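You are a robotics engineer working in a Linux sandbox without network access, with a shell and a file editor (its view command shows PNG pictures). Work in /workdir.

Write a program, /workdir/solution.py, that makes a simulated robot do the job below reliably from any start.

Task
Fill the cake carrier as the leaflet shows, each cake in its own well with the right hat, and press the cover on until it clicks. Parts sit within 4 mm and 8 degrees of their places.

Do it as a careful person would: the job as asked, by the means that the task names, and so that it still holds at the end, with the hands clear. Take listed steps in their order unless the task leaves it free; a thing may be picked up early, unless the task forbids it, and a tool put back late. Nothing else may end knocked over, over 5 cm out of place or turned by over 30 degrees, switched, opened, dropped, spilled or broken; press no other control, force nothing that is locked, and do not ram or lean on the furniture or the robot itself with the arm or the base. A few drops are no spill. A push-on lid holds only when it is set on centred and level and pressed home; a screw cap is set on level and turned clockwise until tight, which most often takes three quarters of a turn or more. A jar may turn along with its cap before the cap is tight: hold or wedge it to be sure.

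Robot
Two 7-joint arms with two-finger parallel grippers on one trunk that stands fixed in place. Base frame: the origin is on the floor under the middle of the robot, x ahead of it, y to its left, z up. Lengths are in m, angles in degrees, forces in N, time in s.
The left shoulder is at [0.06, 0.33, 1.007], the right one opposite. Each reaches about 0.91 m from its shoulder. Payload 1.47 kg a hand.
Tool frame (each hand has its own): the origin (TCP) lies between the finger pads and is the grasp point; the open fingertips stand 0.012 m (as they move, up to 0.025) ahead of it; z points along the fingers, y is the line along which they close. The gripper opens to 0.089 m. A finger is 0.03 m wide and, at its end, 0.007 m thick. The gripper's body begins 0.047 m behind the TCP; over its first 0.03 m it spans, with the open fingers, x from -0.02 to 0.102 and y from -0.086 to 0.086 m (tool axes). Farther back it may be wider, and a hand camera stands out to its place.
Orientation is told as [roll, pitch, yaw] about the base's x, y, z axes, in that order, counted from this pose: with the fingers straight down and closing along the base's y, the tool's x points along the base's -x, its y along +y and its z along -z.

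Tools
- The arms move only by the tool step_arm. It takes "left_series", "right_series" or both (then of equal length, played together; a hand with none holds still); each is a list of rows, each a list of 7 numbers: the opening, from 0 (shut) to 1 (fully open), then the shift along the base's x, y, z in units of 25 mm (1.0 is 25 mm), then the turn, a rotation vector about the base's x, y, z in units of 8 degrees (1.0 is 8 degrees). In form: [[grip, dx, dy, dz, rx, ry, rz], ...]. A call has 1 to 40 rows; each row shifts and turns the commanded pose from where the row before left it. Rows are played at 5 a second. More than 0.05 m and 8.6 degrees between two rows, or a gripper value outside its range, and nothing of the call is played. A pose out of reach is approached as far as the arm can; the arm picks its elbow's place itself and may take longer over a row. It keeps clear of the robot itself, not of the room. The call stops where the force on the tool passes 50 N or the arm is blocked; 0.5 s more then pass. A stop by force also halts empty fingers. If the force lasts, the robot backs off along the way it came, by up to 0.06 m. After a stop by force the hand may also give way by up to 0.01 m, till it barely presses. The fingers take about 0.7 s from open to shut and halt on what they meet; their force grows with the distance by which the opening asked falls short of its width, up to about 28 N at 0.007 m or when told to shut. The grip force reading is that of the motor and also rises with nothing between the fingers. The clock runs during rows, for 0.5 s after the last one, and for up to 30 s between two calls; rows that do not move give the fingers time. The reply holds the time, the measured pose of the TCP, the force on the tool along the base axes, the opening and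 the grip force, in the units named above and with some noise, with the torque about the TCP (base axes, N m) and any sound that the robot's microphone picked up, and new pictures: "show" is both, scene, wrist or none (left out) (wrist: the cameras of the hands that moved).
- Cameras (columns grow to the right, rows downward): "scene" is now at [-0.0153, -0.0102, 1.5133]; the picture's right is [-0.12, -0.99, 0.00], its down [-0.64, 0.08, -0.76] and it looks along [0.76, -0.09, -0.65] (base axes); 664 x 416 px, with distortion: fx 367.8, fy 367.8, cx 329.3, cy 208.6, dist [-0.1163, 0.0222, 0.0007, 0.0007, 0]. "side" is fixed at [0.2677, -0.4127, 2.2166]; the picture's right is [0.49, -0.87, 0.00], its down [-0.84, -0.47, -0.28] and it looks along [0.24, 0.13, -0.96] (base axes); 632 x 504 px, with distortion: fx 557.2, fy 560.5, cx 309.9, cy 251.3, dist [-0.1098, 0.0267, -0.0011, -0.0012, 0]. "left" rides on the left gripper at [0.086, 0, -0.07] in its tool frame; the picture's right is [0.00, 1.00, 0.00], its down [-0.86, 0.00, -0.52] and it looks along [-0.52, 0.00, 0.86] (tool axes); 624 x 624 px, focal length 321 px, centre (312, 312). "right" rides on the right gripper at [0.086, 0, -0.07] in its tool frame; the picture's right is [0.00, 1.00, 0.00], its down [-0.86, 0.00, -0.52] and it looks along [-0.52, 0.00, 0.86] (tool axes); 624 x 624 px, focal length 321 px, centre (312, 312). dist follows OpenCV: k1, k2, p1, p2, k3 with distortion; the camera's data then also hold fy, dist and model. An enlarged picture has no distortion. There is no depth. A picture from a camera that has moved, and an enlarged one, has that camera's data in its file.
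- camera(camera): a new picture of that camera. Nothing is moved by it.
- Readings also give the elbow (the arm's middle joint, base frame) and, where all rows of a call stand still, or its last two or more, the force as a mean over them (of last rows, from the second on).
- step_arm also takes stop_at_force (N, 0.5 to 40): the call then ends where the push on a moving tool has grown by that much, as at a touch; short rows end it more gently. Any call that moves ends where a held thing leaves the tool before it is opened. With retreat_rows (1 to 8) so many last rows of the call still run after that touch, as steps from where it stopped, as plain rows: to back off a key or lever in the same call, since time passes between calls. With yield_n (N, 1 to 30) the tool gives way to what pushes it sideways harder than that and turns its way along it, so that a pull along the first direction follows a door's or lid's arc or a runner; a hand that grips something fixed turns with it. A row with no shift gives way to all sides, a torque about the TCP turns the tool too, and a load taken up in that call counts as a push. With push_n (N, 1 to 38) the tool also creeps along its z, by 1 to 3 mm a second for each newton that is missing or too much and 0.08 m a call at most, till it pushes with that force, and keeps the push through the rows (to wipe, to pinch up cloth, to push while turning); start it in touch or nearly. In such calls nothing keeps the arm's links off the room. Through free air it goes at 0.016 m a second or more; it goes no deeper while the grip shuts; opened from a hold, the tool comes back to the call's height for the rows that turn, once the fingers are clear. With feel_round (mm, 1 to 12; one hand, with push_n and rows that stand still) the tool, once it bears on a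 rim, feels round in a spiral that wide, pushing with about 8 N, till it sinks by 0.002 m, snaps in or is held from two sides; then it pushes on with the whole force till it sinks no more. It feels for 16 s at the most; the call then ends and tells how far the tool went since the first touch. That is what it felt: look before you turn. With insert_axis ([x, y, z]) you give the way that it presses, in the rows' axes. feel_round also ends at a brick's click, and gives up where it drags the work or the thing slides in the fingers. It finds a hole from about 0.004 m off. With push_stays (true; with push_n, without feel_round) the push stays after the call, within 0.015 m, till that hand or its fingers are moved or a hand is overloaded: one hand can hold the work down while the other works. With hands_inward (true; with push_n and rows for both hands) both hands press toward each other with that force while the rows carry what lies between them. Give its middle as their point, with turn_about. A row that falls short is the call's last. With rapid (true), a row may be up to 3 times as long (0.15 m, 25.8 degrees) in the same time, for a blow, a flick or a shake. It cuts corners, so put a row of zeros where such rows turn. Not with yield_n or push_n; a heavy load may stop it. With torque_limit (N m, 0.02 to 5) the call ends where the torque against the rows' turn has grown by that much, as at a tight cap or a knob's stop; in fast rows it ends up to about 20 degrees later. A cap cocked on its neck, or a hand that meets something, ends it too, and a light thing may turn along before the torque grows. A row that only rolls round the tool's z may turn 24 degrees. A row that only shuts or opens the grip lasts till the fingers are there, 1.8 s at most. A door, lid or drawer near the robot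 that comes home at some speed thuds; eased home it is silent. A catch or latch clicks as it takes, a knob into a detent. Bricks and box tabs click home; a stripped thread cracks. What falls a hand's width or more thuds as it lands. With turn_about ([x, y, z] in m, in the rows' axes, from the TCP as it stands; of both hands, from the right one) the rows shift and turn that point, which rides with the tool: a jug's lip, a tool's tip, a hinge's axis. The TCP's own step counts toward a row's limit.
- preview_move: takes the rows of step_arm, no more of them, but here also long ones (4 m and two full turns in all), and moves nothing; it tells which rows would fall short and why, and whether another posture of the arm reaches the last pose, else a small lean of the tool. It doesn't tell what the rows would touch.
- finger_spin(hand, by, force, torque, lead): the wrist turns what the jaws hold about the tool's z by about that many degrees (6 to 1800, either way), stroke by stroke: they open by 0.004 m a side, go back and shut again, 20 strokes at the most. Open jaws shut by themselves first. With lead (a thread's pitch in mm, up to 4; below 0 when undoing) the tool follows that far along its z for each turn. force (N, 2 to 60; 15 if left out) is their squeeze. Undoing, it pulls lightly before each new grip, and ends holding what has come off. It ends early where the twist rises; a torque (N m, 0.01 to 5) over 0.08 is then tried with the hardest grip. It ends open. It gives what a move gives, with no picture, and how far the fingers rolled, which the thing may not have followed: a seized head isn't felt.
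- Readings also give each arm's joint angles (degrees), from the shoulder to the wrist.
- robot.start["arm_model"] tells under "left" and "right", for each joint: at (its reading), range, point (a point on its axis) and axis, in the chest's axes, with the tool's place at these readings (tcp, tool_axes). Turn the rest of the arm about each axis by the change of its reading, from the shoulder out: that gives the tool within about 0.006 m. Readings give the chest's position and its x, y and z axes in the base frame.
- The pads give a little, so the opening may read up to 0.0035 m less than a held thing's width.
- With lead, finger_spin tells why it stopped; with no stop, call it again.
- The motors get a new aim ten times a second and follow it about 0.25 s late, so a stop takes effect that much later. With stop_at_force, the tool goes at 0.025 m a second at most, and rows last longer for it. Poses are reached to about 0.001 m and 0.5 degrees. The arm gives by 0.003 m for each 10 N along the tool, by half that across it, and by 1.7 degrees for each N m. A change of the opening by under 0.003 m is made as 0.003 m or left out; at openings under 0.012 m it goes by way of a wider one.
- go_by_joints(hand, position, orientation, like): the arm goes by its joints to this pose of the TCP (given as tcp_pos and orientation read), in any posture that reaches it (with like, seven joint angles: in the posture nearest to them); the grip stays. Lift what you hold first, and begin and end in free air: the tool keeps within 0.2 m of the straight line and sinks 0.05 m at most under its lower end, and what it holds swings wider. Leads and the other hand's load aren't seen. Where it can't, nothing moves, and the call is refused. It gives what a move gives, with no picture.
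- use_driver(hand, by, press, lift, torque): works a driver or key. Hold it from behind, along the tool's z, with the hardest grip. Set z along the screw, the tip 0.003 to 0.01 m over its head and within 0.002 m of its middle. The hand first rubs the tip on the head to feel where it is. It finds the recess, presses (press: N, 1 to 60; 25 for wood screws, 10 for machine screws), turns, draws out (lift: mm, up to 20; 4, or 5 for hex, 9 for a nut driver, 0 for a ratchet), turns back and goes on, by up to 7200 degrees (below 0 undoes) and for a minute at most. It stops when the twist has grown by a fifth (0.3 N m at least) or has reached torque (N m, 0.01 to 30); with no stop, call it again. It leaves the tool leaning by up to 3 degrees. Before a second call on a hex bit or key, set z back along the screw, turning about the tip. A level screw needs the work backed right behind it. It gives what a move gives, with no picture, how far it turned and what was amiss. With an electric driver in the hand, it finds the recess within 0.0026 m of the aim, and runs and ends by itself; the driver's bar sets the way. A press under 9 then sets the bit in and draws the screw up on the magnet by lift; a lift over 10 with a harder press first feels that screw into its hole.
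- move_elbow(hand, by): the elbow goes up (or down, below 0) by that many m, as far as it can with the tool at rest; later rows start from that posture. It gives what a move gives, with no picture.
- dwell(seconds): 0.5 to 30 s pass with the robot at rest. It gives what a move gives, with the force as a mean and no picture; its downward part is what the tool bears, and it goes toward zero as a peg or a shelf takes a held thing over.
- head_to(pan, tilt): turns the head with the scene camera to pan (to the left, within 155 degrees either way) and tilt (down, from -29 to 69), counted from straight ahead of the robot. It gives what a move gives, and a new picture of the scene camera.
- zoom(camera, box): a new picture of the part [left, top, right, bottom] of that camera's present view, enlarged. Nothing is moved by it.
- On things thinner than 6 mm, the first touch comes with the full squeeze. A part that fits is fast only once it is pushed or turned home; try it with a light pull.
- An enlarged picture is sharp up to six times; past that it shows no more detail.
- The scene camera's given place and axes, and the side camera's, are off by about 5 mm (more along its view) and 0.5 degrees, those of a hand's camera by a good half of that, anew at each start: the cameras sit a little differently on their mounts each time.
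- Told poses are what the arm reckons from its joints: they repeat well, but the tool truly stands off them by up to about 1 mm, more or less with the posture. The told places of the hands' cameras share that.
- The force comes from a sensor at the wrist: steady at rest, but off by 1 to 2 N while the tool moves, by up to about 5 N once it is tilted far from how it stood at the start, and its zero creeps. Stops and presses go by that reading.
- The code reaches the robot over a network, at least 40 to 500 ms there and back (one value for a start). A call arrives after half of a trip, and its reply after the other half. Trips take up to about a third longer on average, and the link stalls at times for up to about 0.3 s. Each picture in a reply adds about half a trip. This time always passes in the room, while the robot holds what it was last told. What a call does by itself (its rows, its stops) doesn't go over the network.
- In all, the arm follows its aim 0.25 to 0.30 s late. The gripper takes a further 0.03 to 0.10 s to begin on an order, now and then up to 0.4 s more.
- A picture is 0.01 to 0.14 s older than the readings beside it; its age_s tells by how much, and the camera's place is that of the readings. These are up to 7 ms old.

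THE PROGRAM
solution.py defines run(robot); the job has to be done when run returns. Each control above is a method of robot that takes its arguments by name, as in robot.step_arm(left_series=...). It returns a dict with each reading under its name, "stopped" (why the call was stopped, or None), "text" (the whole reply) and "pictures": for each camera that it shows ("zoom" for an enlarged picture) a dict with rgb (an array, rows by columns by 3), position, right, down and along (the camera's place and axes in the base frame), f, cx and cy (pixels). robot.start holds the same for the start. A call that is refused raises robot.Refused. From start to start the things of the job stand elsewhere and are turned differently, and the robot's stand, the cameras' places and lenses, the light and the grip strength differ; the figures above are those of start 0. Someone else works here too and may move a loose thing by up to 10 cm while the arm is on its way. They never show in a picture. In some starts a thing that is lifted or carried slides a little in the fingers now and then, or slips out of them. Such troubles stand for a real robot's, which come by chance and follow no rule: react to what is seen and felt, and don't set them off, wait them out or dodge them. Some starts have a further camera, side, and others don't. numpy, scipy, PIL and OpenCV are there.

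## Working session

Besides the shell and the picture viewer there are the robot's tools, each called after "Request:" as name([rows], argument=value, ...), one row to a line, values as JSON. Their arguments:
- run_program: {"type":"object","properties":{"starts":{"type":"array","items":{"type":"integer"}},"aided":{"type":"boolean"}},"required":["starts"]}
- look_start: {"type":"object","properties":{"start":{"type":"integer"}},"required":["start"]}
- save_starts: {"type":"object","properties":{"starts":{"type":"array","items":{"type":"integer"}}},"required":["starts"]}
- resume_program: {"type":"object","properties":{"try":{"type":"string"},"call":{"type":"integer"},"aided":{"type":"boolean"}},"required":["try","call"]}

Start 0 reads:
time_s: 0.0
left_tcp_pos: [0.3814, 0.0883, 1.0654]
left_orientation: [0.0, 0.0, 0.0]
left_contact_force: [0.0, 0.0, 0.0]
left_ft_torque: [0.0, 0.0, 0.0]
left_width: 0.0888
left_finger_force: 0.0
left_joint angles: [45.9, -15.1, -7.8, 116.3, -2.1, 78.7, -141.2]
left_elbow: [0.0469, 0.3542, 1.303]
right_tcp_pos: [0.442, -0.3195, 1.021]
right_orientation: [-0.1, -0.1, 0.0]
right_contact_force: [0.0, 0.0, 0.0]
right_ft_torque: [0.0, 0.0, 0.0]
right_width: 0.0888
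right_finger_force: 0.0
right_joint angles: [81.0, -46.9, -57.9, 124.0, -38.5, 86.6, -143.7]
right_elbow: [0.0729, -0.5299, 1.227]
chest position: [-0.0001, -0.0, 1.007]
chest axes: [[1.0, -0.0002, 0.0], [0.0002, 1.0, 0.0], [0.0, 0.0, 1.0]]
head pan, tilt: [-6.7, 40.5]
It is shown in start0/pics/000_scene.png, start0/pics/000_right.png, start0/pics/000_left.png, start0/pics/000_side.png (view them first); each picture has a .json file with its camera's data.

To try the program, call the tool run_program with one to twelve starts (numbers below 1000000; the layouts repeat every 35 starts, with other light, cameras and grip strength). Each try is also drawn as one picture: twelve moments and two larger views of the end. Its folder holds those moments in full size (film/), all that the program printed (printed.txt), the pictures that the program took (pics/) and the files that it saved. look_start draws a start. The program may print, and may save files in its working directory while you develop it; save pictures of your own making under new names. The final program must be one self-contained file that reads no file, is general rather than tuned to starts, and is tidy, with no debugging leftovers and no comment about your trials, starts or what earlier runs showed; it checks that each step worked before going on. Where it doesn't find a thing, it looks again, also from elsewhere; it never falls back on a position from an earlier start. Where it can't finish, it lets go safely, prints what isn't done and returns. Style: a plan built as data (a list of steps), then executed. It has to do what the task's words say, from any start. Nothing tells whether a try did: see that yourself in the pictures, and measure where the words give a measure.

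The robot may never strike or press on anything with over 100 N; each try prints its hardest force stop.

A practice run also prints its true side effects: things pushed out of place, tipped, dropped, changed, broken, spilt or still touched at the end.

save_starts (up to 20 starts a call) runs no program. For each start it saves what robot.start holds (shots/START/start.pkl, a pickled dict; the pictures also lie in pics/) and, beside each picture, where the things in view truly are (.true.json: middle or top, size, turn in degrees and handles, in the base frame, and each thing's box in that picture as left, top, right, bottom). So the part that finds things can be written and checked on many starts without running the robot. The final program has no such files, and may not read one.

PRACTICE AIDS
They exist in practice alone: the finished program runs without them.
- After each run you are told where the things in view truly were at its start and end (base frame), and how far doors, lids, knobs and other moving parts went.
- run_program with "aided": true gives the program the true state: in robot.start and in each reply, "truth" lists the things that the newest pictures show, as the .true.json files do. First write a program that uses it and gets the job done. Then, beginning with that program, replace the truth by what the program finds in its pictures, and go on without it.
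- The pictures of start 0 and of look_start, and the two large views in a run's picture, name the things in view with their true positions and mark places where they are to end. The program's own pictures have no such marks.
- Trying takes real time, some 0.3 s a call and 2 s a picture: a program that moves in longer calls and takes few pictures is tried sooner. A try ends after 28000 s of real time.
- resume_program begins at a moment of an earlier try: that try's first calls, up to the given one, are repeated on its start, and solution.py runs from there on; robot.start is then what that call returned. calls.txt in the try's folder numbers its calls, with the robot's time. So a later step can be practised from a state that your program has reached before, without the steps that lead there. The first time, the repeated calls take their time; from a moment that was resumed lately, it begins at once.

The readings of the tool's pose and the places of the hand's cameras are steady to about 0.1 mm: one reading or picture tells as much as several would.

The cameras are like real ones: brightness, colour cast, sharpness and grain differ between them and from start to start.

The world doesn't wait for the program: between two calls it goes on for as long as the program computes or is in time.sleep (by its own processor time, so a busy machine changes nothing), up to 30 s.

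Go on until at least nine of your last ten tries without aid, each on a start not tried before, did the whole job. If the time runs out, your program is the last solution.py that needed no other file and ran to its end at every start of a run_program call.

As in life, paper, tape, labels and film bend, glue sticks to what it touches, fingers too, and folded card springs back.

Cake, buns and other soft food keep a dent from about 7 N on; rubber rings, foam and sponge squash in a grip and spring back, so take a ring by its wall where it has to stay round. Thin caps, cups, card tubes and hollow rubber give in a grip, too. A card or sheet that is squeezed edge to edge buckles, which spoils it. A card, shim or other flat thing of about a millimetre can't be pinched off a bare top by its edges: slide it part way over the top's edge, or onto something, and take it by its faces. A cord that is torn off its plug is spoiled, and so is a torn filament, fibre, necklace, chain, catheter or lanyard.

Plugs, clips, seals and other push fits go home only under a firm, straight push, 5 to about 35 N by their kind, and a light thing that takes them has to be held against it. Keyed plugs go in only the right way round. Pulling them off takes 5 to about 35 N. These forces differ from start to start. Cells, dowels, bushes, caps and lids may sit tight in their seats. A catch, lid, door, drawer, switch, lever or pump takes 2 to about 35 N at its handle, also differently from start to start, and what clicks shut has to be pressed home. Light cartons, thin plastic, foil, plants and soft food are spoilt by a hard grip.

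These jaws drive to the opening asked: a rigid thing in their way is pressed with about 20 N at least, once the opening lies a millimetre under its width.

```bash
cd /workdir; ls -laR . | head -50; cat start0/pics/*.json; nproc; python3 -c "import cv2,scipy,numpy;print(cv2.__version__,scipy.__version__,numpy.__version__)"
```

```text
.:
total 16
drwxr-xr-x  4 agent agent 4096 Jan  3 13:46 .
drwxr-xr-x 22 root  root  4096 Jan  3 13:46 ..
drwxr-xr-x  2 agent agent 4096 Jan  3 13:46 pics
drwxr-xr-x  3 agent agent 4096 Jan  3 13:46 start0

./pics:
total 8
drwxr-xr-x 2 agent agent 4096 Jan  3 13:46 .
drwxr-xr-x 4 agent agent 4096 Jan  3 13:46 ..

./start0:
total 12
drwxr-xr-x 3 agent agent 4096 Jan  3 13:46 .
drwxr-xr-x 4 agent agent 4096 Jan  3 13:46 ..
drwxr-xr-x 2 agent agent 4096 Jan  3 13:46 pics

./start0/pics:
total 1932
drwxr-xr-x 2 agent agent   4096 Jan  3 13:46 .
drwxr-xr-x 3 agent agent   4096 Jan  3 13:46 ..
-rw-r--r-- 1 agent agent    196 Jan  1  1970 000_left.json
-rw-r--r-- 1 agent agent 466467 Jan  1  1970 000_left.png
-rw-r--r-- 1 agent agent    198 Jan  1  1970 000_right.json
-rw-r--r-- 1 agent agent 482975 Jan  1  1970 000_right.png
-rw-r--r-- 1 agent agent    279 Jan  1  1970 000_scene.json
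-rw-r--r-- 1 agent agent 481200 Jan  1  1970 000_scene.png
-rw-r--r-- 1 agent agent    279 Jan  1  1970 000_side.json
-rw-r--r-- 1 agent agent 518337 Jan  1  1970 000_side.png
{"position": [0.294, 0.0878, 1.1367], "right": [0.0022, 1.0, -0.0008], "down": [0.8556, -0.0014, 0.5177], "along": [0.5177, -0.0017, -0.8556], "f": 320.9, "cx": 312.0, "cy": 312.0, "age_s": 0.088}{"position": [0.3566, -0.3195, 1.0914], "right": [0.0024, 1.0, -0.0027], "down": [0.8547, -0.0006, 0.5191], "along": [0.5191, -0.0035, -0.8547], "f": 320.9, "cx": 312.0, "cy": 312.0, "age_s": 0.111}{"position": [-0.0153, -0.0102, 1.5133], "right": [-0.1173, -0.9931, 0.0], "down": [-0.6448, 0.0762, -0.7605], "along": [0.7553, -0.0892, -0.6493], "f": 367.8, "cx": 329.3, "cy": 208.6, "fy": 367.8, "dist": [-0.1163, 0.0222, 0.0007, 0.0007, 0], "model": "radial", "age_s": 0.098}{"position": [0.2677, -0.4127, 2.2166], "right": [0.4853, -0.8743, 0.0], "down": [-0.8401, -0.4663, -0.2772], "along": [0.2424, 0.1345, -0.9608], "f": 557.2, "cx": 309.9, "cy": 251.3, "fy": 560.5, "dist": [-0.1098, 0.0267, -0.0011, -0.0012, 0], "model": "radial", "age_s": 0.115}2
4.12.0 1.16.1 2.3.5
```

View /workdir/start0/pics/000_scene.png

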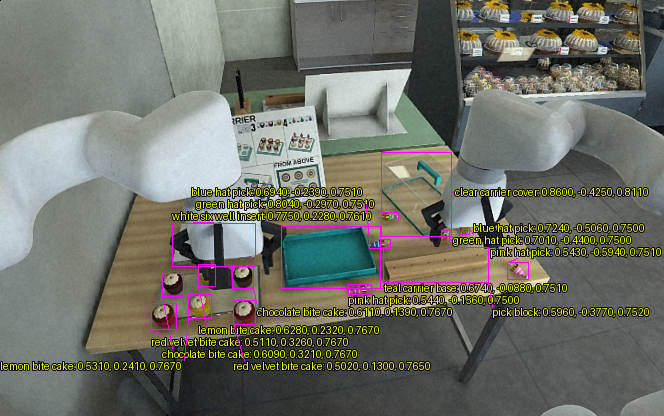

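View /workdir/start0/pics/000_right.png

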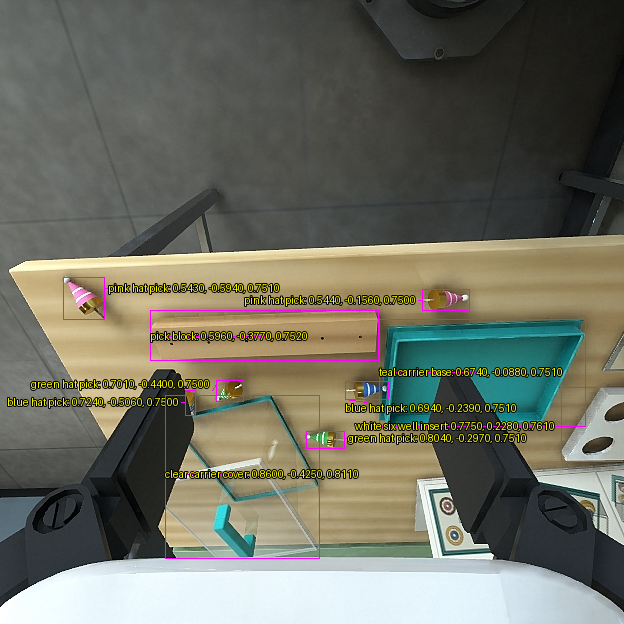

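View /workdir/start0/pics/000_left.png

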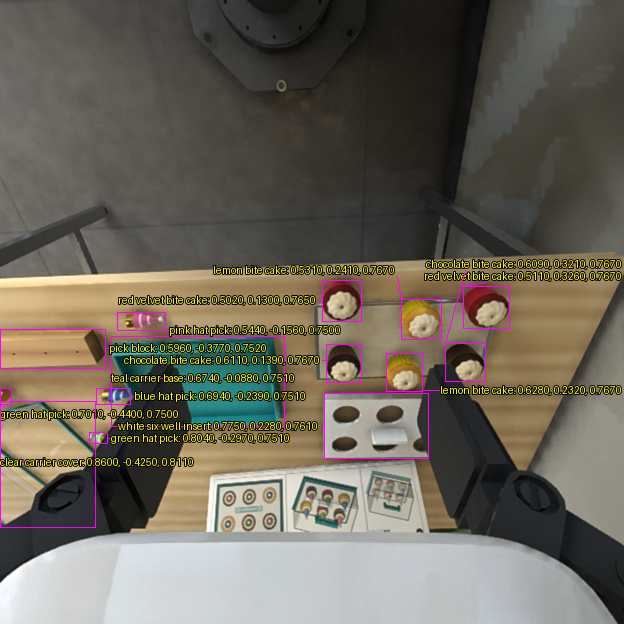

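View /workdir/start0/pics/000_side.png

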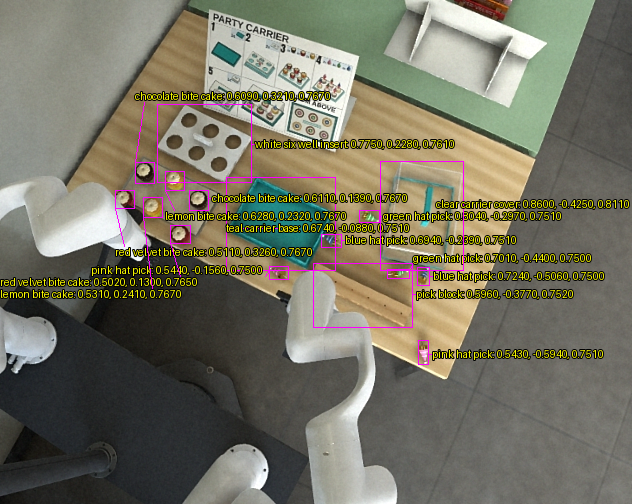

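Request:
save_starts(starts=[0,1,2,3,4,5,6,7,8,9,10,11,12,13,14,15,16,17,18,19])

```text
shots/0: start.pkl, pics/000_scene.true.json, pics/000_right.true.json, pics/000_left.true.json, pics/000_side.true.json
shots/1: start.pkl, pics/000_scene.true.json, pics/000_right.true.json, pics/000_left.true.json, pics/000_side.true.json
shots/2: start.pkl, pics/000_scene.true.json, pics/000_right.true.json, pics/000_left.true.json, pics/000_side.true.json
shots/3: start.pkl, pics/000_scene.true.json, pics/000_right.true.json, pics/000_left.true.json, pics/000_side.true.json
shots/4: start.pkl, pics/000_scene.true.json, pics/000_right.true.json, pics/000_left.true.json, pics/000_side.true.json
shots/5: start.pkl, pics/000_scene.true.json, pics/000_right.true.json, pics/000_left.true.json, pics/000_side.true.json
shots/6: start.pkl, pics/000_scene.true.json, pics/000_right.true.json, pics/000_left.true.json, pics/000_side.true.json
shots/7: start.pkl, pics/000_scene.true.json, pics/000_right.true.json, pics/000_left.true.json, pics/000_side.true.json
shots/8: start.pkl, pics/000_scene.true.json, pics/000_right.true.json, pics/000_left.true.json, pics/000_side.true.json
shots/9: start.pkl, pics/000_scene.true.json, pics/000_right.true.json, pics/000_left.true.json, pics/000_side.true.json
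shots/10: start.pkl, pics/000_scene.true.json, pics/000_right.true.json, pics/000_left.true.json, pics/000_side.true.json
shots/11: start.pkl, pics/000_scene.true.json, pics/000_right.true.json, pics/000_left.true.json, pics/000_side.true.json
shots/12: start.pkl, pics/000_scene.true.json, pics/000_right.true.json, pics/000_left.true.json, pics/000_side.true.json
shots/13: start.pkl, pics/000_scene.true.json, pics/000_right.true.json, pics/000_left.true.json, pics/000_side.true.json
shots/14: start.pkl, pics/000_scene.true.json, pics/000_right.true.json, pics/000_left.true.json, pics/000_side.true.json
shots/15: start.pkl, pics/000_scene.true.json, pics/000_right.true.json, pics/000_left.true.json, pics/000_side.true.json
shots/16: start.pkl, pics/000_scene.true.json, pics/000_right.true.json, pics/000_left.true.json, pics/000_side.true.json
shots/17: start.pkl, pics/000_scene.true.json, pics/000_right.true.json, pics/000_left.true.json, pics/000_side.true.json
shots/18: start.pkl, pics/000_scene.true.json, pics/000_right.true.json, pics/000_left.true.json, pics/000_side.true.json
shots/19: start.pkl, pics/000_scene.true.json, pics/000_right.true.json, pics/000_left.true.json, pics/000_side.true.json
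```

Request:
look_start(start=1)

```text
time_s: 0.0
left_tcp_pos: [0.4464, 0.1222, 1.0505]
left_orientation: [0.0, 0.0, 0.0]
left_contact_force: [0.0, 0.0, 0.0]
left_ft_torque: [0.0, 0.0, 0.0]
left_width: 0.0887
left_finger_force: 0.1
left_joint angles: [41.1, -8.1, -11.9, 111.8, -1.7, 76.1, -150.3]
left_elbow: [0.0741, 0.3318, 1.304]
right_tcp_pos: [0.4201, -0.1947, 1.0515]
right_orientation: [0.0, 0.0, 0.0]
right_contact_force: [0.0, 0.0, 0.0]
right_ft_torque: [0.0, 0.0, 0.0]
right_width: 0.0887
right_finger_force: 0.1
right_joint angles: [81.5, -30.6, -47.9, 120.6, -22.5, 81.7, -138.7]
right_elbow: [0.0811, -0.4532, 1.2768]
chest position: [0.0001, -0.0002, 1.0073]
chest axes: [[1.0, 0.0003, 0.0], [-0.0003, 1.0, 0.0], [0.0, 0.0, 1.0]]
head pan, tilt: [-6.9, 51.5]
pictures: runs/002_start1/pics/000_scene.png, runs/002_start1/pics/000_right.png, runs/002_start1/pics/000_left.png, runs/002_start1/pics/000_side.png
```

```bash
cd /workdir; ls shots/0 shots/0/pics; cat shots/0/pics/000_side.true.json; echo; python3 -c "
import pickle
d=pickle.load(open('shots/0/start.pkl','rb'))
for k,v in d.items():
    if k=='pictures':
        for c,p in v.items(): print(c,{a:(b.shape if a=='rgb' else b) for a,b in p.items()})
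    else: print(k,':',v)
"
```

```text
shots/0:
pics
start.pkl

shots/0/pics:
000_left.json
000_left.png
000_left.true.json
000_right.json
000_right.png
000_right.true.json
000_scene.json
000_scene.png
000_scene.true.json
000_side.json
000_side.png
000_side.true.json
{"time_s": 0.0, "things": [{"name": "teal carrier base", "centre": [0.674, -0.088, 0.751], "size": [0.252, 0.18, 0.022], "yaw": 93.0, "tilt": 0, "foot_top_z": [0.74, 0.762], "box": [226, 177, 335, 270]}, {"name": "white six well insert", "centre": [0.775, 0.228, 0.761], "size": [0.228, 0.156, 0.042], "yaw": -89.0, "tilt": 0, "foot_top_z": [0.74, 0.782], "box": [157, 104, 251, 182]}, {"name": "lemon bite cake", "centre": [0.628, 0.232, 0.767], "size": [0.051, 0.051, 0.046], "yaw": -88.0, "tilt": 0, "foot_top_z": [0.744, 0.79], "box": [165, 171, 184, 190]}, {"name": "blue hat pick", "centre": [0.724, -0.506, 0.75], "size": [0.025, 0.025, 0.064], "yaw": -86.0, "tilt": 103, "foot_top_z": [0.728, 0.772], "box": [417, 267, 429, 285]}, {"name": "red velvet bite cake", "centre": [0.511, 0.326, 0.767], "size": [0.051, 0.051, 0.046], "yaw": 150.0, "tilt": 0, "foot_top_z": [0.744, 0.79], "box": [115, 190, 134, 208]}, {"name": "green hat pick", "centre": [0.701, -0.44, 0.75], "size": [0.025, 0.025, 0.064], "yaw": -139.0, "tilt": 103, "foot_top_z": [0.728, 0.772], "box": [387, 269, 409, 278]}, {"name": "chocolate bite cake", "centre": [0.609, 0.321, 0.767], "size": [0.051, 0.051, 0.046], "yaw": 6.0, "tilt": 0, "foot_top_z": [0.744, 0.79], "box": [135, 162, 154, 183]}, {"name": "pink hat pick", "centre": [0.544, -0.156, 0.75], "size": [0.025, 0.025, 0.064], "yaw": 0.0, "tilt": 103, "foot_top_z": [0.728, 0.772], "box": [269, 266, 288, 279]}, {"name": "chocolate bite cake", "centre": [0.611, 0.139, 0.767], "size": [0.051,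 0.051, 0.046], "yaw": -40.0, "tilt": 0, "foot_top_z": [0.744, 0.79], "box": [189, 190, 208, 210]}, {"name": "pink hat pick", "centre": [0.543, -0.594, 0.751], "size": [0.025, 0.025, 0.064], "yaw": 126.0, "tilt": 104, "foot_top_z": [0.728, 0.773], "box": [418, 340, 428, 364]}, {"name": "red velvet bite cake", "centre": [0.502, 0.13, 0.765], "size": [0.051, 0.051, 0.046], "yaw": -94.0, "tilt": 7, "foot_top_z": [0.739, 0.791], "box": [170, 225, 190, 243]}, {"name": "green hat pick", "centre": [0.804, -0.297, 0.751], "size": [0.025, 0.025, 0.064], "yaw": -169.0, "tilt": 104, "foot_top_z": [0.729, 0.773], "box": [359, 210, 379, 222]}, {"name": "lemon bite cake", "centre": [0.531, 0.241, 0.767], "size": [0.051, 0.051, 0.046], "yaw": 4.0, "tilt": 0, "foot_top_z": [0.744, 0.79], "box": [143, 197, 162, 217]}, {"name": "blue hat pick", "centre": [0.694, -0.239, 0.751], "size": [0.025, 0.025, 0.064], "yaw": -4.0, "tilt": 96, "foot_top_z": [0.732, 0.77], "box": [321, 234, 341, 247]}, {"name": "clear carrier cover", "centre": [0.86, -0.425, 0.811], "size": [0.246, 0.174, 0.142], "yaw": -162.0, "tilt": 0, "foot_top_z": [0.74, 0.882], "box": [380, 161, 463, 270]}, {"name": "pick block", "centre": [0.596, -0.377, 0.752], "size": [0.28, 0.05, 0.024], "yaw": -87.0, "tilt": 0, "foot_top_z": [0.74, 0.764], "box": [313, 263, 412, 327]}]}
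stopped : None
text : time_s: 0.0
left_tcp_pos: [0.3814, 0.0883, 1.0654]
left_orientation: [0.0, 0.0, 0.0]
left_contact_force: [0.0, 0.0, 0.0]
left_ft_torque: [0.0, 0.0, 0.0]
left_width: 0.0888
left_finger_force: 0.0
left_joint angles: [45.9, -15.1, -7.8, 116.3, -2.1, 78.7, -141.2]
left_elbow: [0.0469, 0.3542, 1.303]
right_tcp_pos: [0.442, -0.3195, 1.021]
right_orientation: [-0.1, -0.1, 0.0]
right_contact_force: [0.0, 0.0, 0.0]
right_ft_torque: [0.0, 0.0, 0.0]
right_width: 0.0888
right_finger_force: 0.0
right_joint angles: [81.0, -46.9, -57.9, 124.0, -38.5, 86.6, -143.7]
right_elbow: [0.0729, -0.5299, 1.227]
chest position: [-0.0001, -0.0, 1.007]
chest axes: [[1.0, -0.0002, 0.0], [0.0002, 1.0, 0.0], [0.0, 0.0, 1.0]]
head pan, tilt: [-6.7, 40.5]
time_s : 0.0
left_tcp_pos : [0.3814, 0.0883, 1.0654]
left_orientation : [0.0, 0.0, 0.0]
left_contact_force : [0.0, 0.0, 0.0]
left_ft_torque : [0.0, 0.0, 0.0]
left_width : 0.0888
left_finger_force : 0.0
left_joint angles : [45.9, -15.1, -7.8, 116.3, -2.1, 78.7, -141.2]
left_elbow : [0.0469, 0.3542, 1.303]
right_tcp_pos : [0.442, -0.3195, 1.021]
right_orientation : [-0.1, -0.1, 0.0]
right_contact_force : [0.0, 0.0, 0.0]
right_ft_torque : [0.0, 0.0, 0.0]
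right_width : 0.0888
right_finger_force : 0.0
right_joint angles : [81.0, -46.9, -57.9, 124.0, -38.5, 86.6, -143.7]
right_elbow : [0.0729, -0.5299, 1.227]
chest position : [-0.0001, -0.0, 1.007]
chest axes : [[1.0, -0.0002, 0.0], [0.0002, 1.0, 0.0], [0.0, 0.0, 1.0]]
head pan, tilt : [-6.7, 40.5]
scene {'position': array([-0.0153, -0.0102,  1.5133]), 'right': array([-0.1173, -0.9931,  0.    ]), 'down': array([-0.6448,  0.0762, -0.7605]), 'along': array([ 0.7553, -0.0892, -0.6493]), 'f': 367.8, 'cx': 329.3, 'cy': 208.6, 'fy': 367.8, 'dist': array([-0.1163,  0.0222,  0.0007,  0.0007,  0.    ]), 'model': 'radial', 'age_s': 0.098, 'rgb': (416, 664, 3)}
right {'position': array([ 0.3566, -0.3195,  1.0914]), 'right': array([ 0.0024,  1.    , -0.0027]), 'down': array([ 8.547e-01, -6.000e-04,  5.191e-01]), 'along': array([ 0.5191, -0.0035, -0.8547]), 'f': 320.9, 'cx': 312.0, 'cy': 312.0, 'age_s': 0.111, 'rgb': (624, 624, 3)}
left {'position': array([0.294 , 0.0878, 1.1367]), 'right': array([ 2.2e-03,  1.0e+00, -8.0e-04]), 'down': array([ 0.8556, -0.0014,  0.5177]), 'along': array([ 0.5177, -0.0017, -0.8556]), 'f': 320.9, 'cx': 312.0, 'cy': 312.0, 'age_s': 0.088, 'rgb': (624, 624, 3)}
side {'position': array([ 0.2677, -0.4127,  2.2166]), 'right': array([ 0.4853, -0.8743,  0.    ]), 'down': array([-0.8401, -0.4663, -0.2772]), 'along': array([ 0.2424,  0.1345, -0.9608]), 'f': 557.2, 'cx': 309.9, 'cy': 251.3, 'fy': 560.5, 'dist': array([-0.1098,  0.0267, -0.0011, -0.0012,  0.    ]), 'model': 'radial', 'age_s': 0.115, 'rgb': (504, 632, 3)}
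arm_model : {'left': {'at': [45.92, -15.11, -7.78, 116.31, -2.06, 78.67, -141.21], 'range': [[-175.0, 175.0], [-116.0, 118.0], [-175.0, 175.0], [-3.0, 181.0], [-175.0, 175.0], [-95.0, 178.0], [-175.0, 175.0]], 'point': [[0.06, 0.33, 0.0], [0.06, 0.33, 0.0], [0.0069, 0.3849, 0.2829], [0.0469, 0.3537, 0.2964], [0.3222, 0.1359, 0.3051], [0.3222, 0.1359, 0.3051], [0.3814, 0.0883, 0.2082]], 'axis': [[0.0, 0.0, -1.0], [0.7183, 0.6957, 0.0], [0.1814, -0.1873, -0.9654], [0.6208, 0.7832, -0.0353], [-0.7641, 0.6145, 0.1963], [0.6267, 0.7793, -0.0001], [-0.0001, 0.0002, 1.0]], 'slides': [False, False, False, False, False, False, False], 'tcp': [0.3815, 0.0883, 0.0584], 'tool_axes': [[-1.0, 0.0002, -0.0001], [0.0002, 1.0, -0.0002], [0.0001, -0.0002, -1.0]]}, 'right': {'at': [81.02, -46.93, -57.88, 123.97, -38.46, 86.59, -143.66], 'range': [[-175.0, 175.0], [-116.0, 118.0], [-175.0, 175.0], [-3.0, 181.0], [-175.0, 175.0], [-95.0, 178.0], [-175.0, 175.0]], 'point': [[0.06, -0.33, 0.0], [0.06, -0.33, 0.0], [0.0266, -0.5414, 0.2001], [0.0735, -0.5295, 0.2205], [0.3804, -0.3637, 0.2608], [0.3804, -0.3637, 0.2608], [0.4418, -0.3189, 0.1638]], 'axis': [[0.0, 0.0, 1.0], [-0.9877, 0.1561, 0.0], [-0.114, -0.7215, 0.6829], [-0.4348, 0.6543, 0.6187], [0.8046, 0.5909, -0.0594], [-0.5921, 0.8059, -0.0028], [0.0017, -0.0022, -1.0]], 'slides': [False, False, False, False, False, False, False], 'tcp': [0.442, -0.3193, 0.014], 'tool_axes': [[-1.0, 0.0006, -0.0017], [0.0006, 1.0, -0.0022], [0.0017, -0.0022, -1.0]]}}
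```

View /workdir/runs/002_start1/pics/000_side.png

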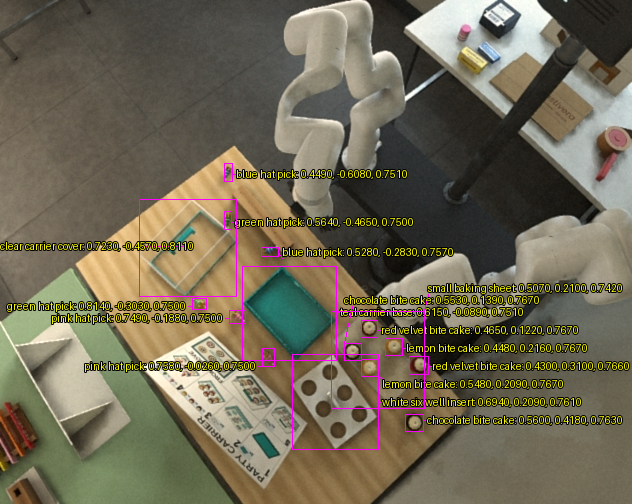

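View /workdir/runs/002_start1/pics/000_scene.png

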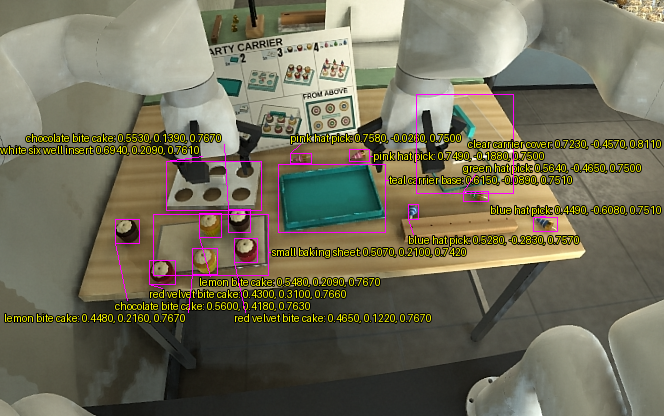

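```bash
cd /workdir; cat > tab.py <<'E'
import json,glob,pickle,sys
def things(s):
    T={}
    for f in sorted(glob.glob(f'shots/{s}/pics/*.true.json')):
        for t in json.load(open(f))['things']:
            T[(t['name'],tuple(t['centre']))]=t
    return [T[k] for k in sorted(T)]
if __name__=='__main__':
  for s in map(int,sys.argv[1:]):
    d=pickle.load(open(f'shots/{s}/start.pkl','rb'))
    print('== start',s,list(d['pictures']),d['left_tcp_pos'],d['right_tcp_pos'],d['chest position'],d['head pan, tilt'])
    for t in things(s):
        print('  ',t['name'],t['centre'],t['size'],t['yaw'],t['tilt'],{k:v for k,v in t.items() if k not in('name','centre','size','yaw','tilt','box','foot_top_z')} or '')
E
python3 tab.py 0 1 2 3 4 5 6 7
```

```text
== start 0 ['scene', 'right', 'left', 'side'] [0.3814, 0.0883, 1.0654] [0.442, -0.3195, 1.021] [-0.0001, -0.0, 1.007] [-6.7, 40.5]
   blue hat pick [0.694, -0.239, 0.751] [0.025, 0.025, 0.064] -4.0 96 
   blue hat pick [0.724, -0.506, 0.75] [0.025, 0.025, 0.064] -86.0 103 
   chocolate bite cake [0.609, 0.321, 0.767] [0.051, 0.051, 0.046] 6.0 0 
   chocolate bite cake [0.611, 0.139, 0.767] [0.051, 0.051, 0.046] -40.0 0 
   clear carrier cover [0.86, -0.425, 0.811] [0.246, 0.174, 0.142] -162.0 0 
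   green hat pick [0.701, -0.44, 0.75] [0.025, 0.025, 0.064] -139.0 103 
   green hat pick [0.804, -0.297, 0.751] [0.025, 0.025, 0.064] -169.0 104 
   lemon bite cake [0.531, 0.241, 0.767] [0.051, 0.051, 0.046] 4.0 0 
   lemon bite cake [0.628, 0.232, 0.767] [0.051, 0.051, 0.046] -88.0 0 
   pick block [0.596, -0.377, 0.752] [0.28, 0.05, 0.024] -87.0 0 
   pink hat pick [0.543, -0.594, 0.751] [0.025, 0.025, 0.064] 126.0 104 
   pink hat pick [0.544, -0.156, 0.75] [0.025, 0.025, 0.064] 0.0 103 
   red velvet bite cake [0.502, 0.13, 0.765] [0.051, 0.051, 0.046] -94.0 7 
   red velvet bite cake [0.511, 0.326, 0.767] [0.051, 0.051, 0.046] 150.0 0 
   teal carrier base [0.674, -0.088, 0.751] [0.252, 0.18, 0.022] 93.0 0 
   white six well insert [0.775, 0.228, 0.761] [0.228, 0.156, 0.042] -89.0 0 
== start 1 ['scene', 'right', 'left', 'side'] [0.4464, 0.1222, 1.0505] [0.4201, -0.1947, 1.0515] [0.0001, -0.0002, 1.0073] [-6.9, 51.5]
   blue hat pick [0.449, -0.608, 0.751] [0.025, 0.025, 0.064] -148.0 104 
   blue hat pick [0.528, -0.283, 0.757] [0.025, 0.025, 0.064] 69.0 70 
   chocolate bite cake [0.553, 0.139, 0.767] [0.051, 0.051, 0.046] -88.0 0 
   chocolate bite cake [0.56, 0.418, 0.763] [0.051, 0.051, 0.046] 99.0 0 
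   clear carrier cover [0.723, -0.457, 0.811] [0.246, 0.174, 0.142] -172.0 0 
   green hat pick [0.564, -0.465, 0.75] [0.025, 0.025, 0.064] -83.0 103 
   green hat pick [0.814, -0.303, 0.75] [0.025, 0.025, 0.064] 157.0 103 
   lemon bite cake [0.448, 0.216, 0.767] [0.051, 0.051, 0.046] -75.0 0 
   lemon bite cake [0.548, 0.209, 0.767] [0.051, 0.051, 0.046] -91.0 0 
   pink hat pick [0.749, -0.188, 0.75] [0.025, 0.025, 0.064] 9.0 103 
   pink hat pick [0.758, -0.026, 0.75] [0.025, 0.025, 0.064] -2.0 103 
   red velvet bite cake [0.43, 0.31, 0.766] [0.051, 0.051, 0.046] -106.0 10 
   red velvet bite cake [0.465, 0.122, 0.767] [0.051, 0.051, 0.046] -91.0 0 
   small baking sheet [0.507, 0.21, 0.742] [0.27, 0.145, 0.004] -91.0 0 
   teal carrier base [0.615, -0.089, 0.751] [0.252, 0.18, 0.022] -88.0 0 
   white six well insert [0.694, 0.209, 0.761] [0.228, 0.156, 0.042] -97.0 0 
== start 2 ['scene', 'right', 'left', 'side'] [0.3896, 0.0447, 1.0848] [0.4047, -0.3029, 1.0755] [-0.0002, 0.0001, 1.007] [-13.0, 52.9]
   blue hat pick [0.455, -0.67, 0.75] [0.025, 0.025, 0.064] 116.0 103 
   blue hat pick [0.501, -0.562, 0.75] [0.025, 0.025, 0.064] 81.0 103 
   chocolate bite cake [0.546, -0.013, 0.767] [0.051, 0.051, 0.046] 3.0 0 
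   chocolate bite cake [0.74, 0.267, 0.763] [0.051, 0.051, 0.046] -161.0 0 
   clear carrier cover [0.675, -0.528, 0.811] [0.246, 0.174, 0.142] -42.0 0 
   green hat pick [0.387, -0.433, 0.751] [0.025, 0.025, 0.064] 108.0 104 
   green hat pick [0.77, -0.351, 0.75] [0.025, 0.025, 0.064] -128.0 103 
   lemon bite cake [0.455, 0.117, 0.767] [0.051, 0.051, 0.046] -95.0 0 
   lemon bite cake [0.537, 0.111, 0.767] [0.051, 0.051, 0.046] -95.0 0 
   pick block [0.439, -0.464, 0.752] [0.28, 0.05, 0.024] -95.0 0 
   pink hat pick [0.41, -0.331, 0.751] [0.025, 0.025, 0.064] -171.0 104 
   pink hat pick [0.497, -0.357, 0.751] [0.025, 0.025, 0.064] 175.0 104 
   red velvet bite cake [0.421, 0.045, 0.767] [0.051, 0.051, 0.046] 15.0 0 
   red velvet bite cake [0.524, 0.329, 0.763] [0.051, 0.051, 0.046] -114.0 0 
   teal carrier base [0.582, -0.187, 0.751] [0.252, 0.18, 0.022] -9.0 0 
   white six well insert [0.69, 0.099, 0.761] [0.228, 0.156, 0.042] -93.0 0 
== start 3 ['scene', 'right', 'left', 'side'] [0.3707, 0.1256, 1.0729] [0.4712, -0.2909, 0.9826] [0.0, -0.0, 1.0072] [-5.9, 52.2]
   blue hat pick [0.599, -0.582, 0.75] [0.025, 0.025, 0.064] -108.0 103 
   blue hat pick [0.745, -0.545, 0.75] [0.025, 0.025, 0.064] -81.0 103 
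   chocolate bite cake [0.57, 0.139, 0.767] [0.051, 0.051, 0.046] -91.0 0 
   chocolate bite cake [0.59, 0.437, 0.763] [0.051, 0.051, 0.046] 161.0 0 
   clear carrier cover [0.732, -0.384, 0.811] [0.246, 0.174, 0.142] -178.0 0 
   green hat pick [0.458, -0.435, 0.751] [0.025, 0.025, 0.064] -6.0 104 
   green hat pick [0.498, -0.209, 0.759] [0.025, 0.025, 0.064] -179.0 55 
   lemon bite cake [0.442, 0.231, 0.765] [0.051, 0.051, 0.046] 166.0 7 
   lemon bite cake [0.572, 0.227, 0.767] [0.051, 0.051, 0.046] -91.0 0 
   pick block [0.507, -0.367, 0.752] [0.28, 0.05, 0.024] -91.0 0 
   pink hat pick [0.419, -0.393, 0.75] [0.025, 0.025, 0.064] 80.0 103 
   pink hat pick [0.462, -0.566, 0.75] [0.025, 0.025, 0.064] 41.0 103 
   red velvet bite cake [0.462, 0.158, 0.767] [0.051, 0.051, 0.046] -174.0 0 
   red velvet bite cake [0.463, 0.372, 0.766] [0.051, 0.051, 0.046] -134.0 9 
   teal carrier base [0.698, -0.08, 0.751] [0.252, 0.18, 0.022] 71.0 0 
   white six well insert [0.732, 0.239, 0.761] [0.228, 0.156, 0.042] -99.0 0 
== start 4 ['scene', 'right', 'left', 'side'] [0.4865, 0.2312, 0.998] [0.3676, -0.1352, 1.0844] [-0.0, -0.0, 1.007] [0.7, 50.1]
   blue hat pick [0.486, -0.362, 0.75] [0.025, 0.025, 0.064] 134.0 103 
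   blue hat pick [0.486, -0.261, 0.75] [0.025, 0.025, 0.064] 105.0 103 
   chocolate bite cake [0.607, 0.205, 0.767] [0.051, 0.051, 0.046] -90.0 0 
   chocolate bite cake [0.618, 0.392, 0.767] [0.051, 0.051, 0.046] 1.0 0 
   clear carrier cover [0.784, -0.353, 0.811] [0.246, 0.174, 0.142] 160.0 0 
   green hat pick [0.49, -0.028, 0.751] [0.025, 0.025, 0.064] 1.0 104 
   green hat pick [0.497, -0.16, 0.75] [0.025, 0.025, 0.064] -2.0 103 
   lemon bite cake [0.526, 0.294, 0.767] [0.051, 0.051, 0.046] -90.0 0 
   lemon bite cake [0.628, 0.291, 0.767] [0.051, 0.051, 0.046] -17.0 0 
   pink hat pick [0.472, -0.107, 0.75] [0.025, 0.025, 0.064] -11.0 103 
   pink hat pick [0.765, 0.072, 0.75] [0.025, 0.025, 0.064] -90.0 103 
   red velvet bite cake [0.483, 0.375, 0.766] [0.051, 0.051, 0.046] -114.0 8 
   red velvet bite cake [0.513, 0.162, 0.767] [0.051, 0.051, 0.046] -154.0 0 
   small baking sheet [0.567, 0.293, 0.742] [0.27, 0.145, 0.004] -90.0 0 
   teal carrier base [0.659, -0.071, 0.751] [0.252, 0.18, 0.022] 177.0 0 
   white six well insert [0.774, 0.298, 0.761] [0.228, 0.156, 0.042] -84.0 0 
== start 5 ['scene', 'right', 'left', 'side'] [0.3791, 0.0988, 1.0655] [0.5492, -0.2844, 0.9835] [-0.0, 0.0001, 1.0071] [-13.4, 43.1]
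   blue hat pick [0.538, -0.141, 0.751] [0.025, 0.025, 0.064] 15.0 104 
   blue hat pick [0.602, -0.153, 0.75] [0.025, 0.025, 0.064] -137.0 103 
   chocolate bite cake [0.656, 0.12, 0.767] [0.051, 0.051, 0.046] -8.0 0 
   chocolate bite cake [0.686, 0.295, 0.767] [0.051, 0.051, 0.046] -94.0 0 
   clear carrier cover [0.838, -0.448, 0.811] [0.246, 0.174, 0.142] 57.0 0 
   green hat pick [0.508, -0.414, 0.751] [0.025, 0.025, 0.064] -142.0 104 
   green hat pick [0.642, -0.601, 0.751] [0.025, 0.025, 0.064] -171.0 104 
   lemon bite cake [0.556, 0.223, 0.766] [0.051, 0.051, 0.046] -138.0 8 
   lemon bite cake [0.679, 0.207, 0.767] [0.051, 0.051, 0.046] -94.0 0 
   pick block [0.564, -0.387, 0.752] [0.28, 0.05, 0.024] -94.0 0 
   pink hat pick [0.496, -0.525, 0.751] [0.025, 0.025, 0.064] 57.0 104 
   pink hat pick [0.608, -0.015, 0.751] [0.025, 0.025, 0.064] -37.0 104 
   red velvet bite cake [0.59, 0.126, 0.767] [0.051, 0.051, 0.046] -94.0 0 
   red velvet bite cake [0.596, 0.362, 0.765] [0.051, 0.051, 0.046] -124.0 7 
   teal carrier base [0.726, -0.09, 0.751] [0.252, 0.18, 0.022] -91.0 0 
   white six well insert [0.815, 0.236, 0.761] [0.228, 0.156, 0.042] 87.0 0 
== start 6 ['scene', 'right', 'left', 'side'] [0.3843, 0.0744, 1.0632] [0.4795, -0.3659, 0.99] [0.0001, 0.0001, 1.007] [-19.6, 50.5]
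   blue hat pick [0.509, -0.379, 0.78] [0.025, 0.025, 0.064] -171.0 0 
   blue hat pick [0.786, -0.38, 0.751] [0.025, 0.025, 0.064] 60.0 104 
   chocolate bite cake [0.596, 0.04, 0.767] [0.051, 0.051, 0.046] -95.0 0 
   chocolate bite cake [0.611, 0.215, 0.767] [0.051, 0.051, 0.046] -95.0 0 
   clear carrier cover [0.647, -0.471, 0.811] [0.246, 0.174, 0.142] -97.0 0 
   green hat pick [0.418, -0.421, 0.751] [0.025, 0.025, 0.064] -44.0 104 
   green hat pick [0.445, -0.615, 0.757] [0.025, 0.025, 0.064] 158.0 71 
   lemon bite cake [0.522, 0.135, 0.767] [0.051, 0.051, 0.046] -95.0 0 
   lemon bite cake [0.604, 0.128, 0.767] [0.051, 0.051, 0.046] -95.0 0 
   pick block [0.491, -0.451, 0.752] [0.28, 0.05, 0.024] -101.0 0 
   pink hat pick [0.639, -0.701, 0.75] [0.025, 0.025, 0.064] 155.0 103 
   pink hat pick [0.717, -0.277, 0.758] [0.025, 0.025, 0.064] 107.0 64 
   red velvet bite cake [0.487, -0.035, 0.763] [0.051, 0.051, 0.046] 102.0 0 
   red velvet bite cake [0.504, 0.212, 0.767] [0.051, 0.051, 0.046] -120.0 0 
   teal carrier base [0.625, -0.177, 0.751] [0.252, 0.18, 0.022] -95.0 0 
   white six well insert [0.737, 0.141, 0.761] [0.228, 0.156, 0.042] -93.0 0 
== start 7 ['scene', 'right', 'left', 'side'] [0.4189, 0.1967, 1.0598] [0.443, -0.1342, 1.0484] [-0.0001, -0.0001, 1.007] [0.2, 49.6]
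   blue hat pick [0.676, -0.3, 0.751] [0.025, 0.025, 0.064] -153.0 104 
   blue hat pick [0.693, -0.17, 0.75] [0.025, 0.025, 0.064] -174.0 103 
   chocolate bite cake [0.577, 0.275, 0.767] [0.051, 0.051, 0.046] -157.0 0 
   chocolate bite cake [0.599, 0.524, 0.763] [0.051, 0.051, 0.046] 141.0 0 
   clear carrier cover [0.854, -0.273, 0.811] [0.246, 0.174, 0.142] -8.0 0 
   green hat pick [0.537, -0.153, 0.751] [0.025, 0.025, 0.064] -22.0 104 
   green hat pick [0.661, -0.371, 0.75] [0.025, 0.025, 0.064] 147.0 103 
   lemon bite cake [0.505, 0.335, 0.767] [0.051, 0.051, 0.046] -78.0 0 
   lemon bite cake [0.585, 0.352, 0.767] [0.051, 0.051, 0.046] -78.0 0 
   pick block [0.604, -0.273, 0.752] [0.28, 0.05, 0.024] -84.0 0 
   pink hat pick [0.53, -0.369, 0.751] [0.025, 0.025, 0.064] 162.0 104 
   pink hat pick [0.591, -0.457, 0.75] [0.025, 0.025, 0.064] 61.0 103 
   red velvet bite cake [0.486, 0.421, 0.767] [0.051, 0.051, 0.046] -78.0 0 
   red velvet bite cake [0.507, 0.228, 0.767] [0.051, 0.051, 0.046] 30.0 0 
   teal carrier base [0.673, 0.038, 0.751] [0.252, 0.18, 0.022] 25.0 0 
   white six well insert [0.744, 0.359, 0.761] [0.228, 0.156, 0.042] -87.0 0 
```

```bash
cd /workdir; python3 - <<'E'
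from PIL import Image
import os
for k in range(0,20,6):
    ims=[Image.open(f'shots/{s}/pics/000_scene.png') for s in range(k,min(k+6,20))]
    W=max(i.width for i in ims);H=max(i.height for i in ims)
    print([i.size for i in ims])
    m=Image.new('RGB',(W*2,H*3))
    for j,i in enumerate(ims): m.paste(i,((j%2)*W,(j//2)*H))
    m.save(f'pics/scene_{k}.png')
E
```

```text
[(664, 416), (664, 416), (664, 416), (664, 416), (664, 416), (664, 416)]
[(664, 416), (664, 416), (664, 416), (664, 416), (664, 416), (664, 416)]
[(664, 416), (664, 416), (664, 416), (664, 416), (664, 416), (664, 416)]
[(664, 416), (664, 416)]
```

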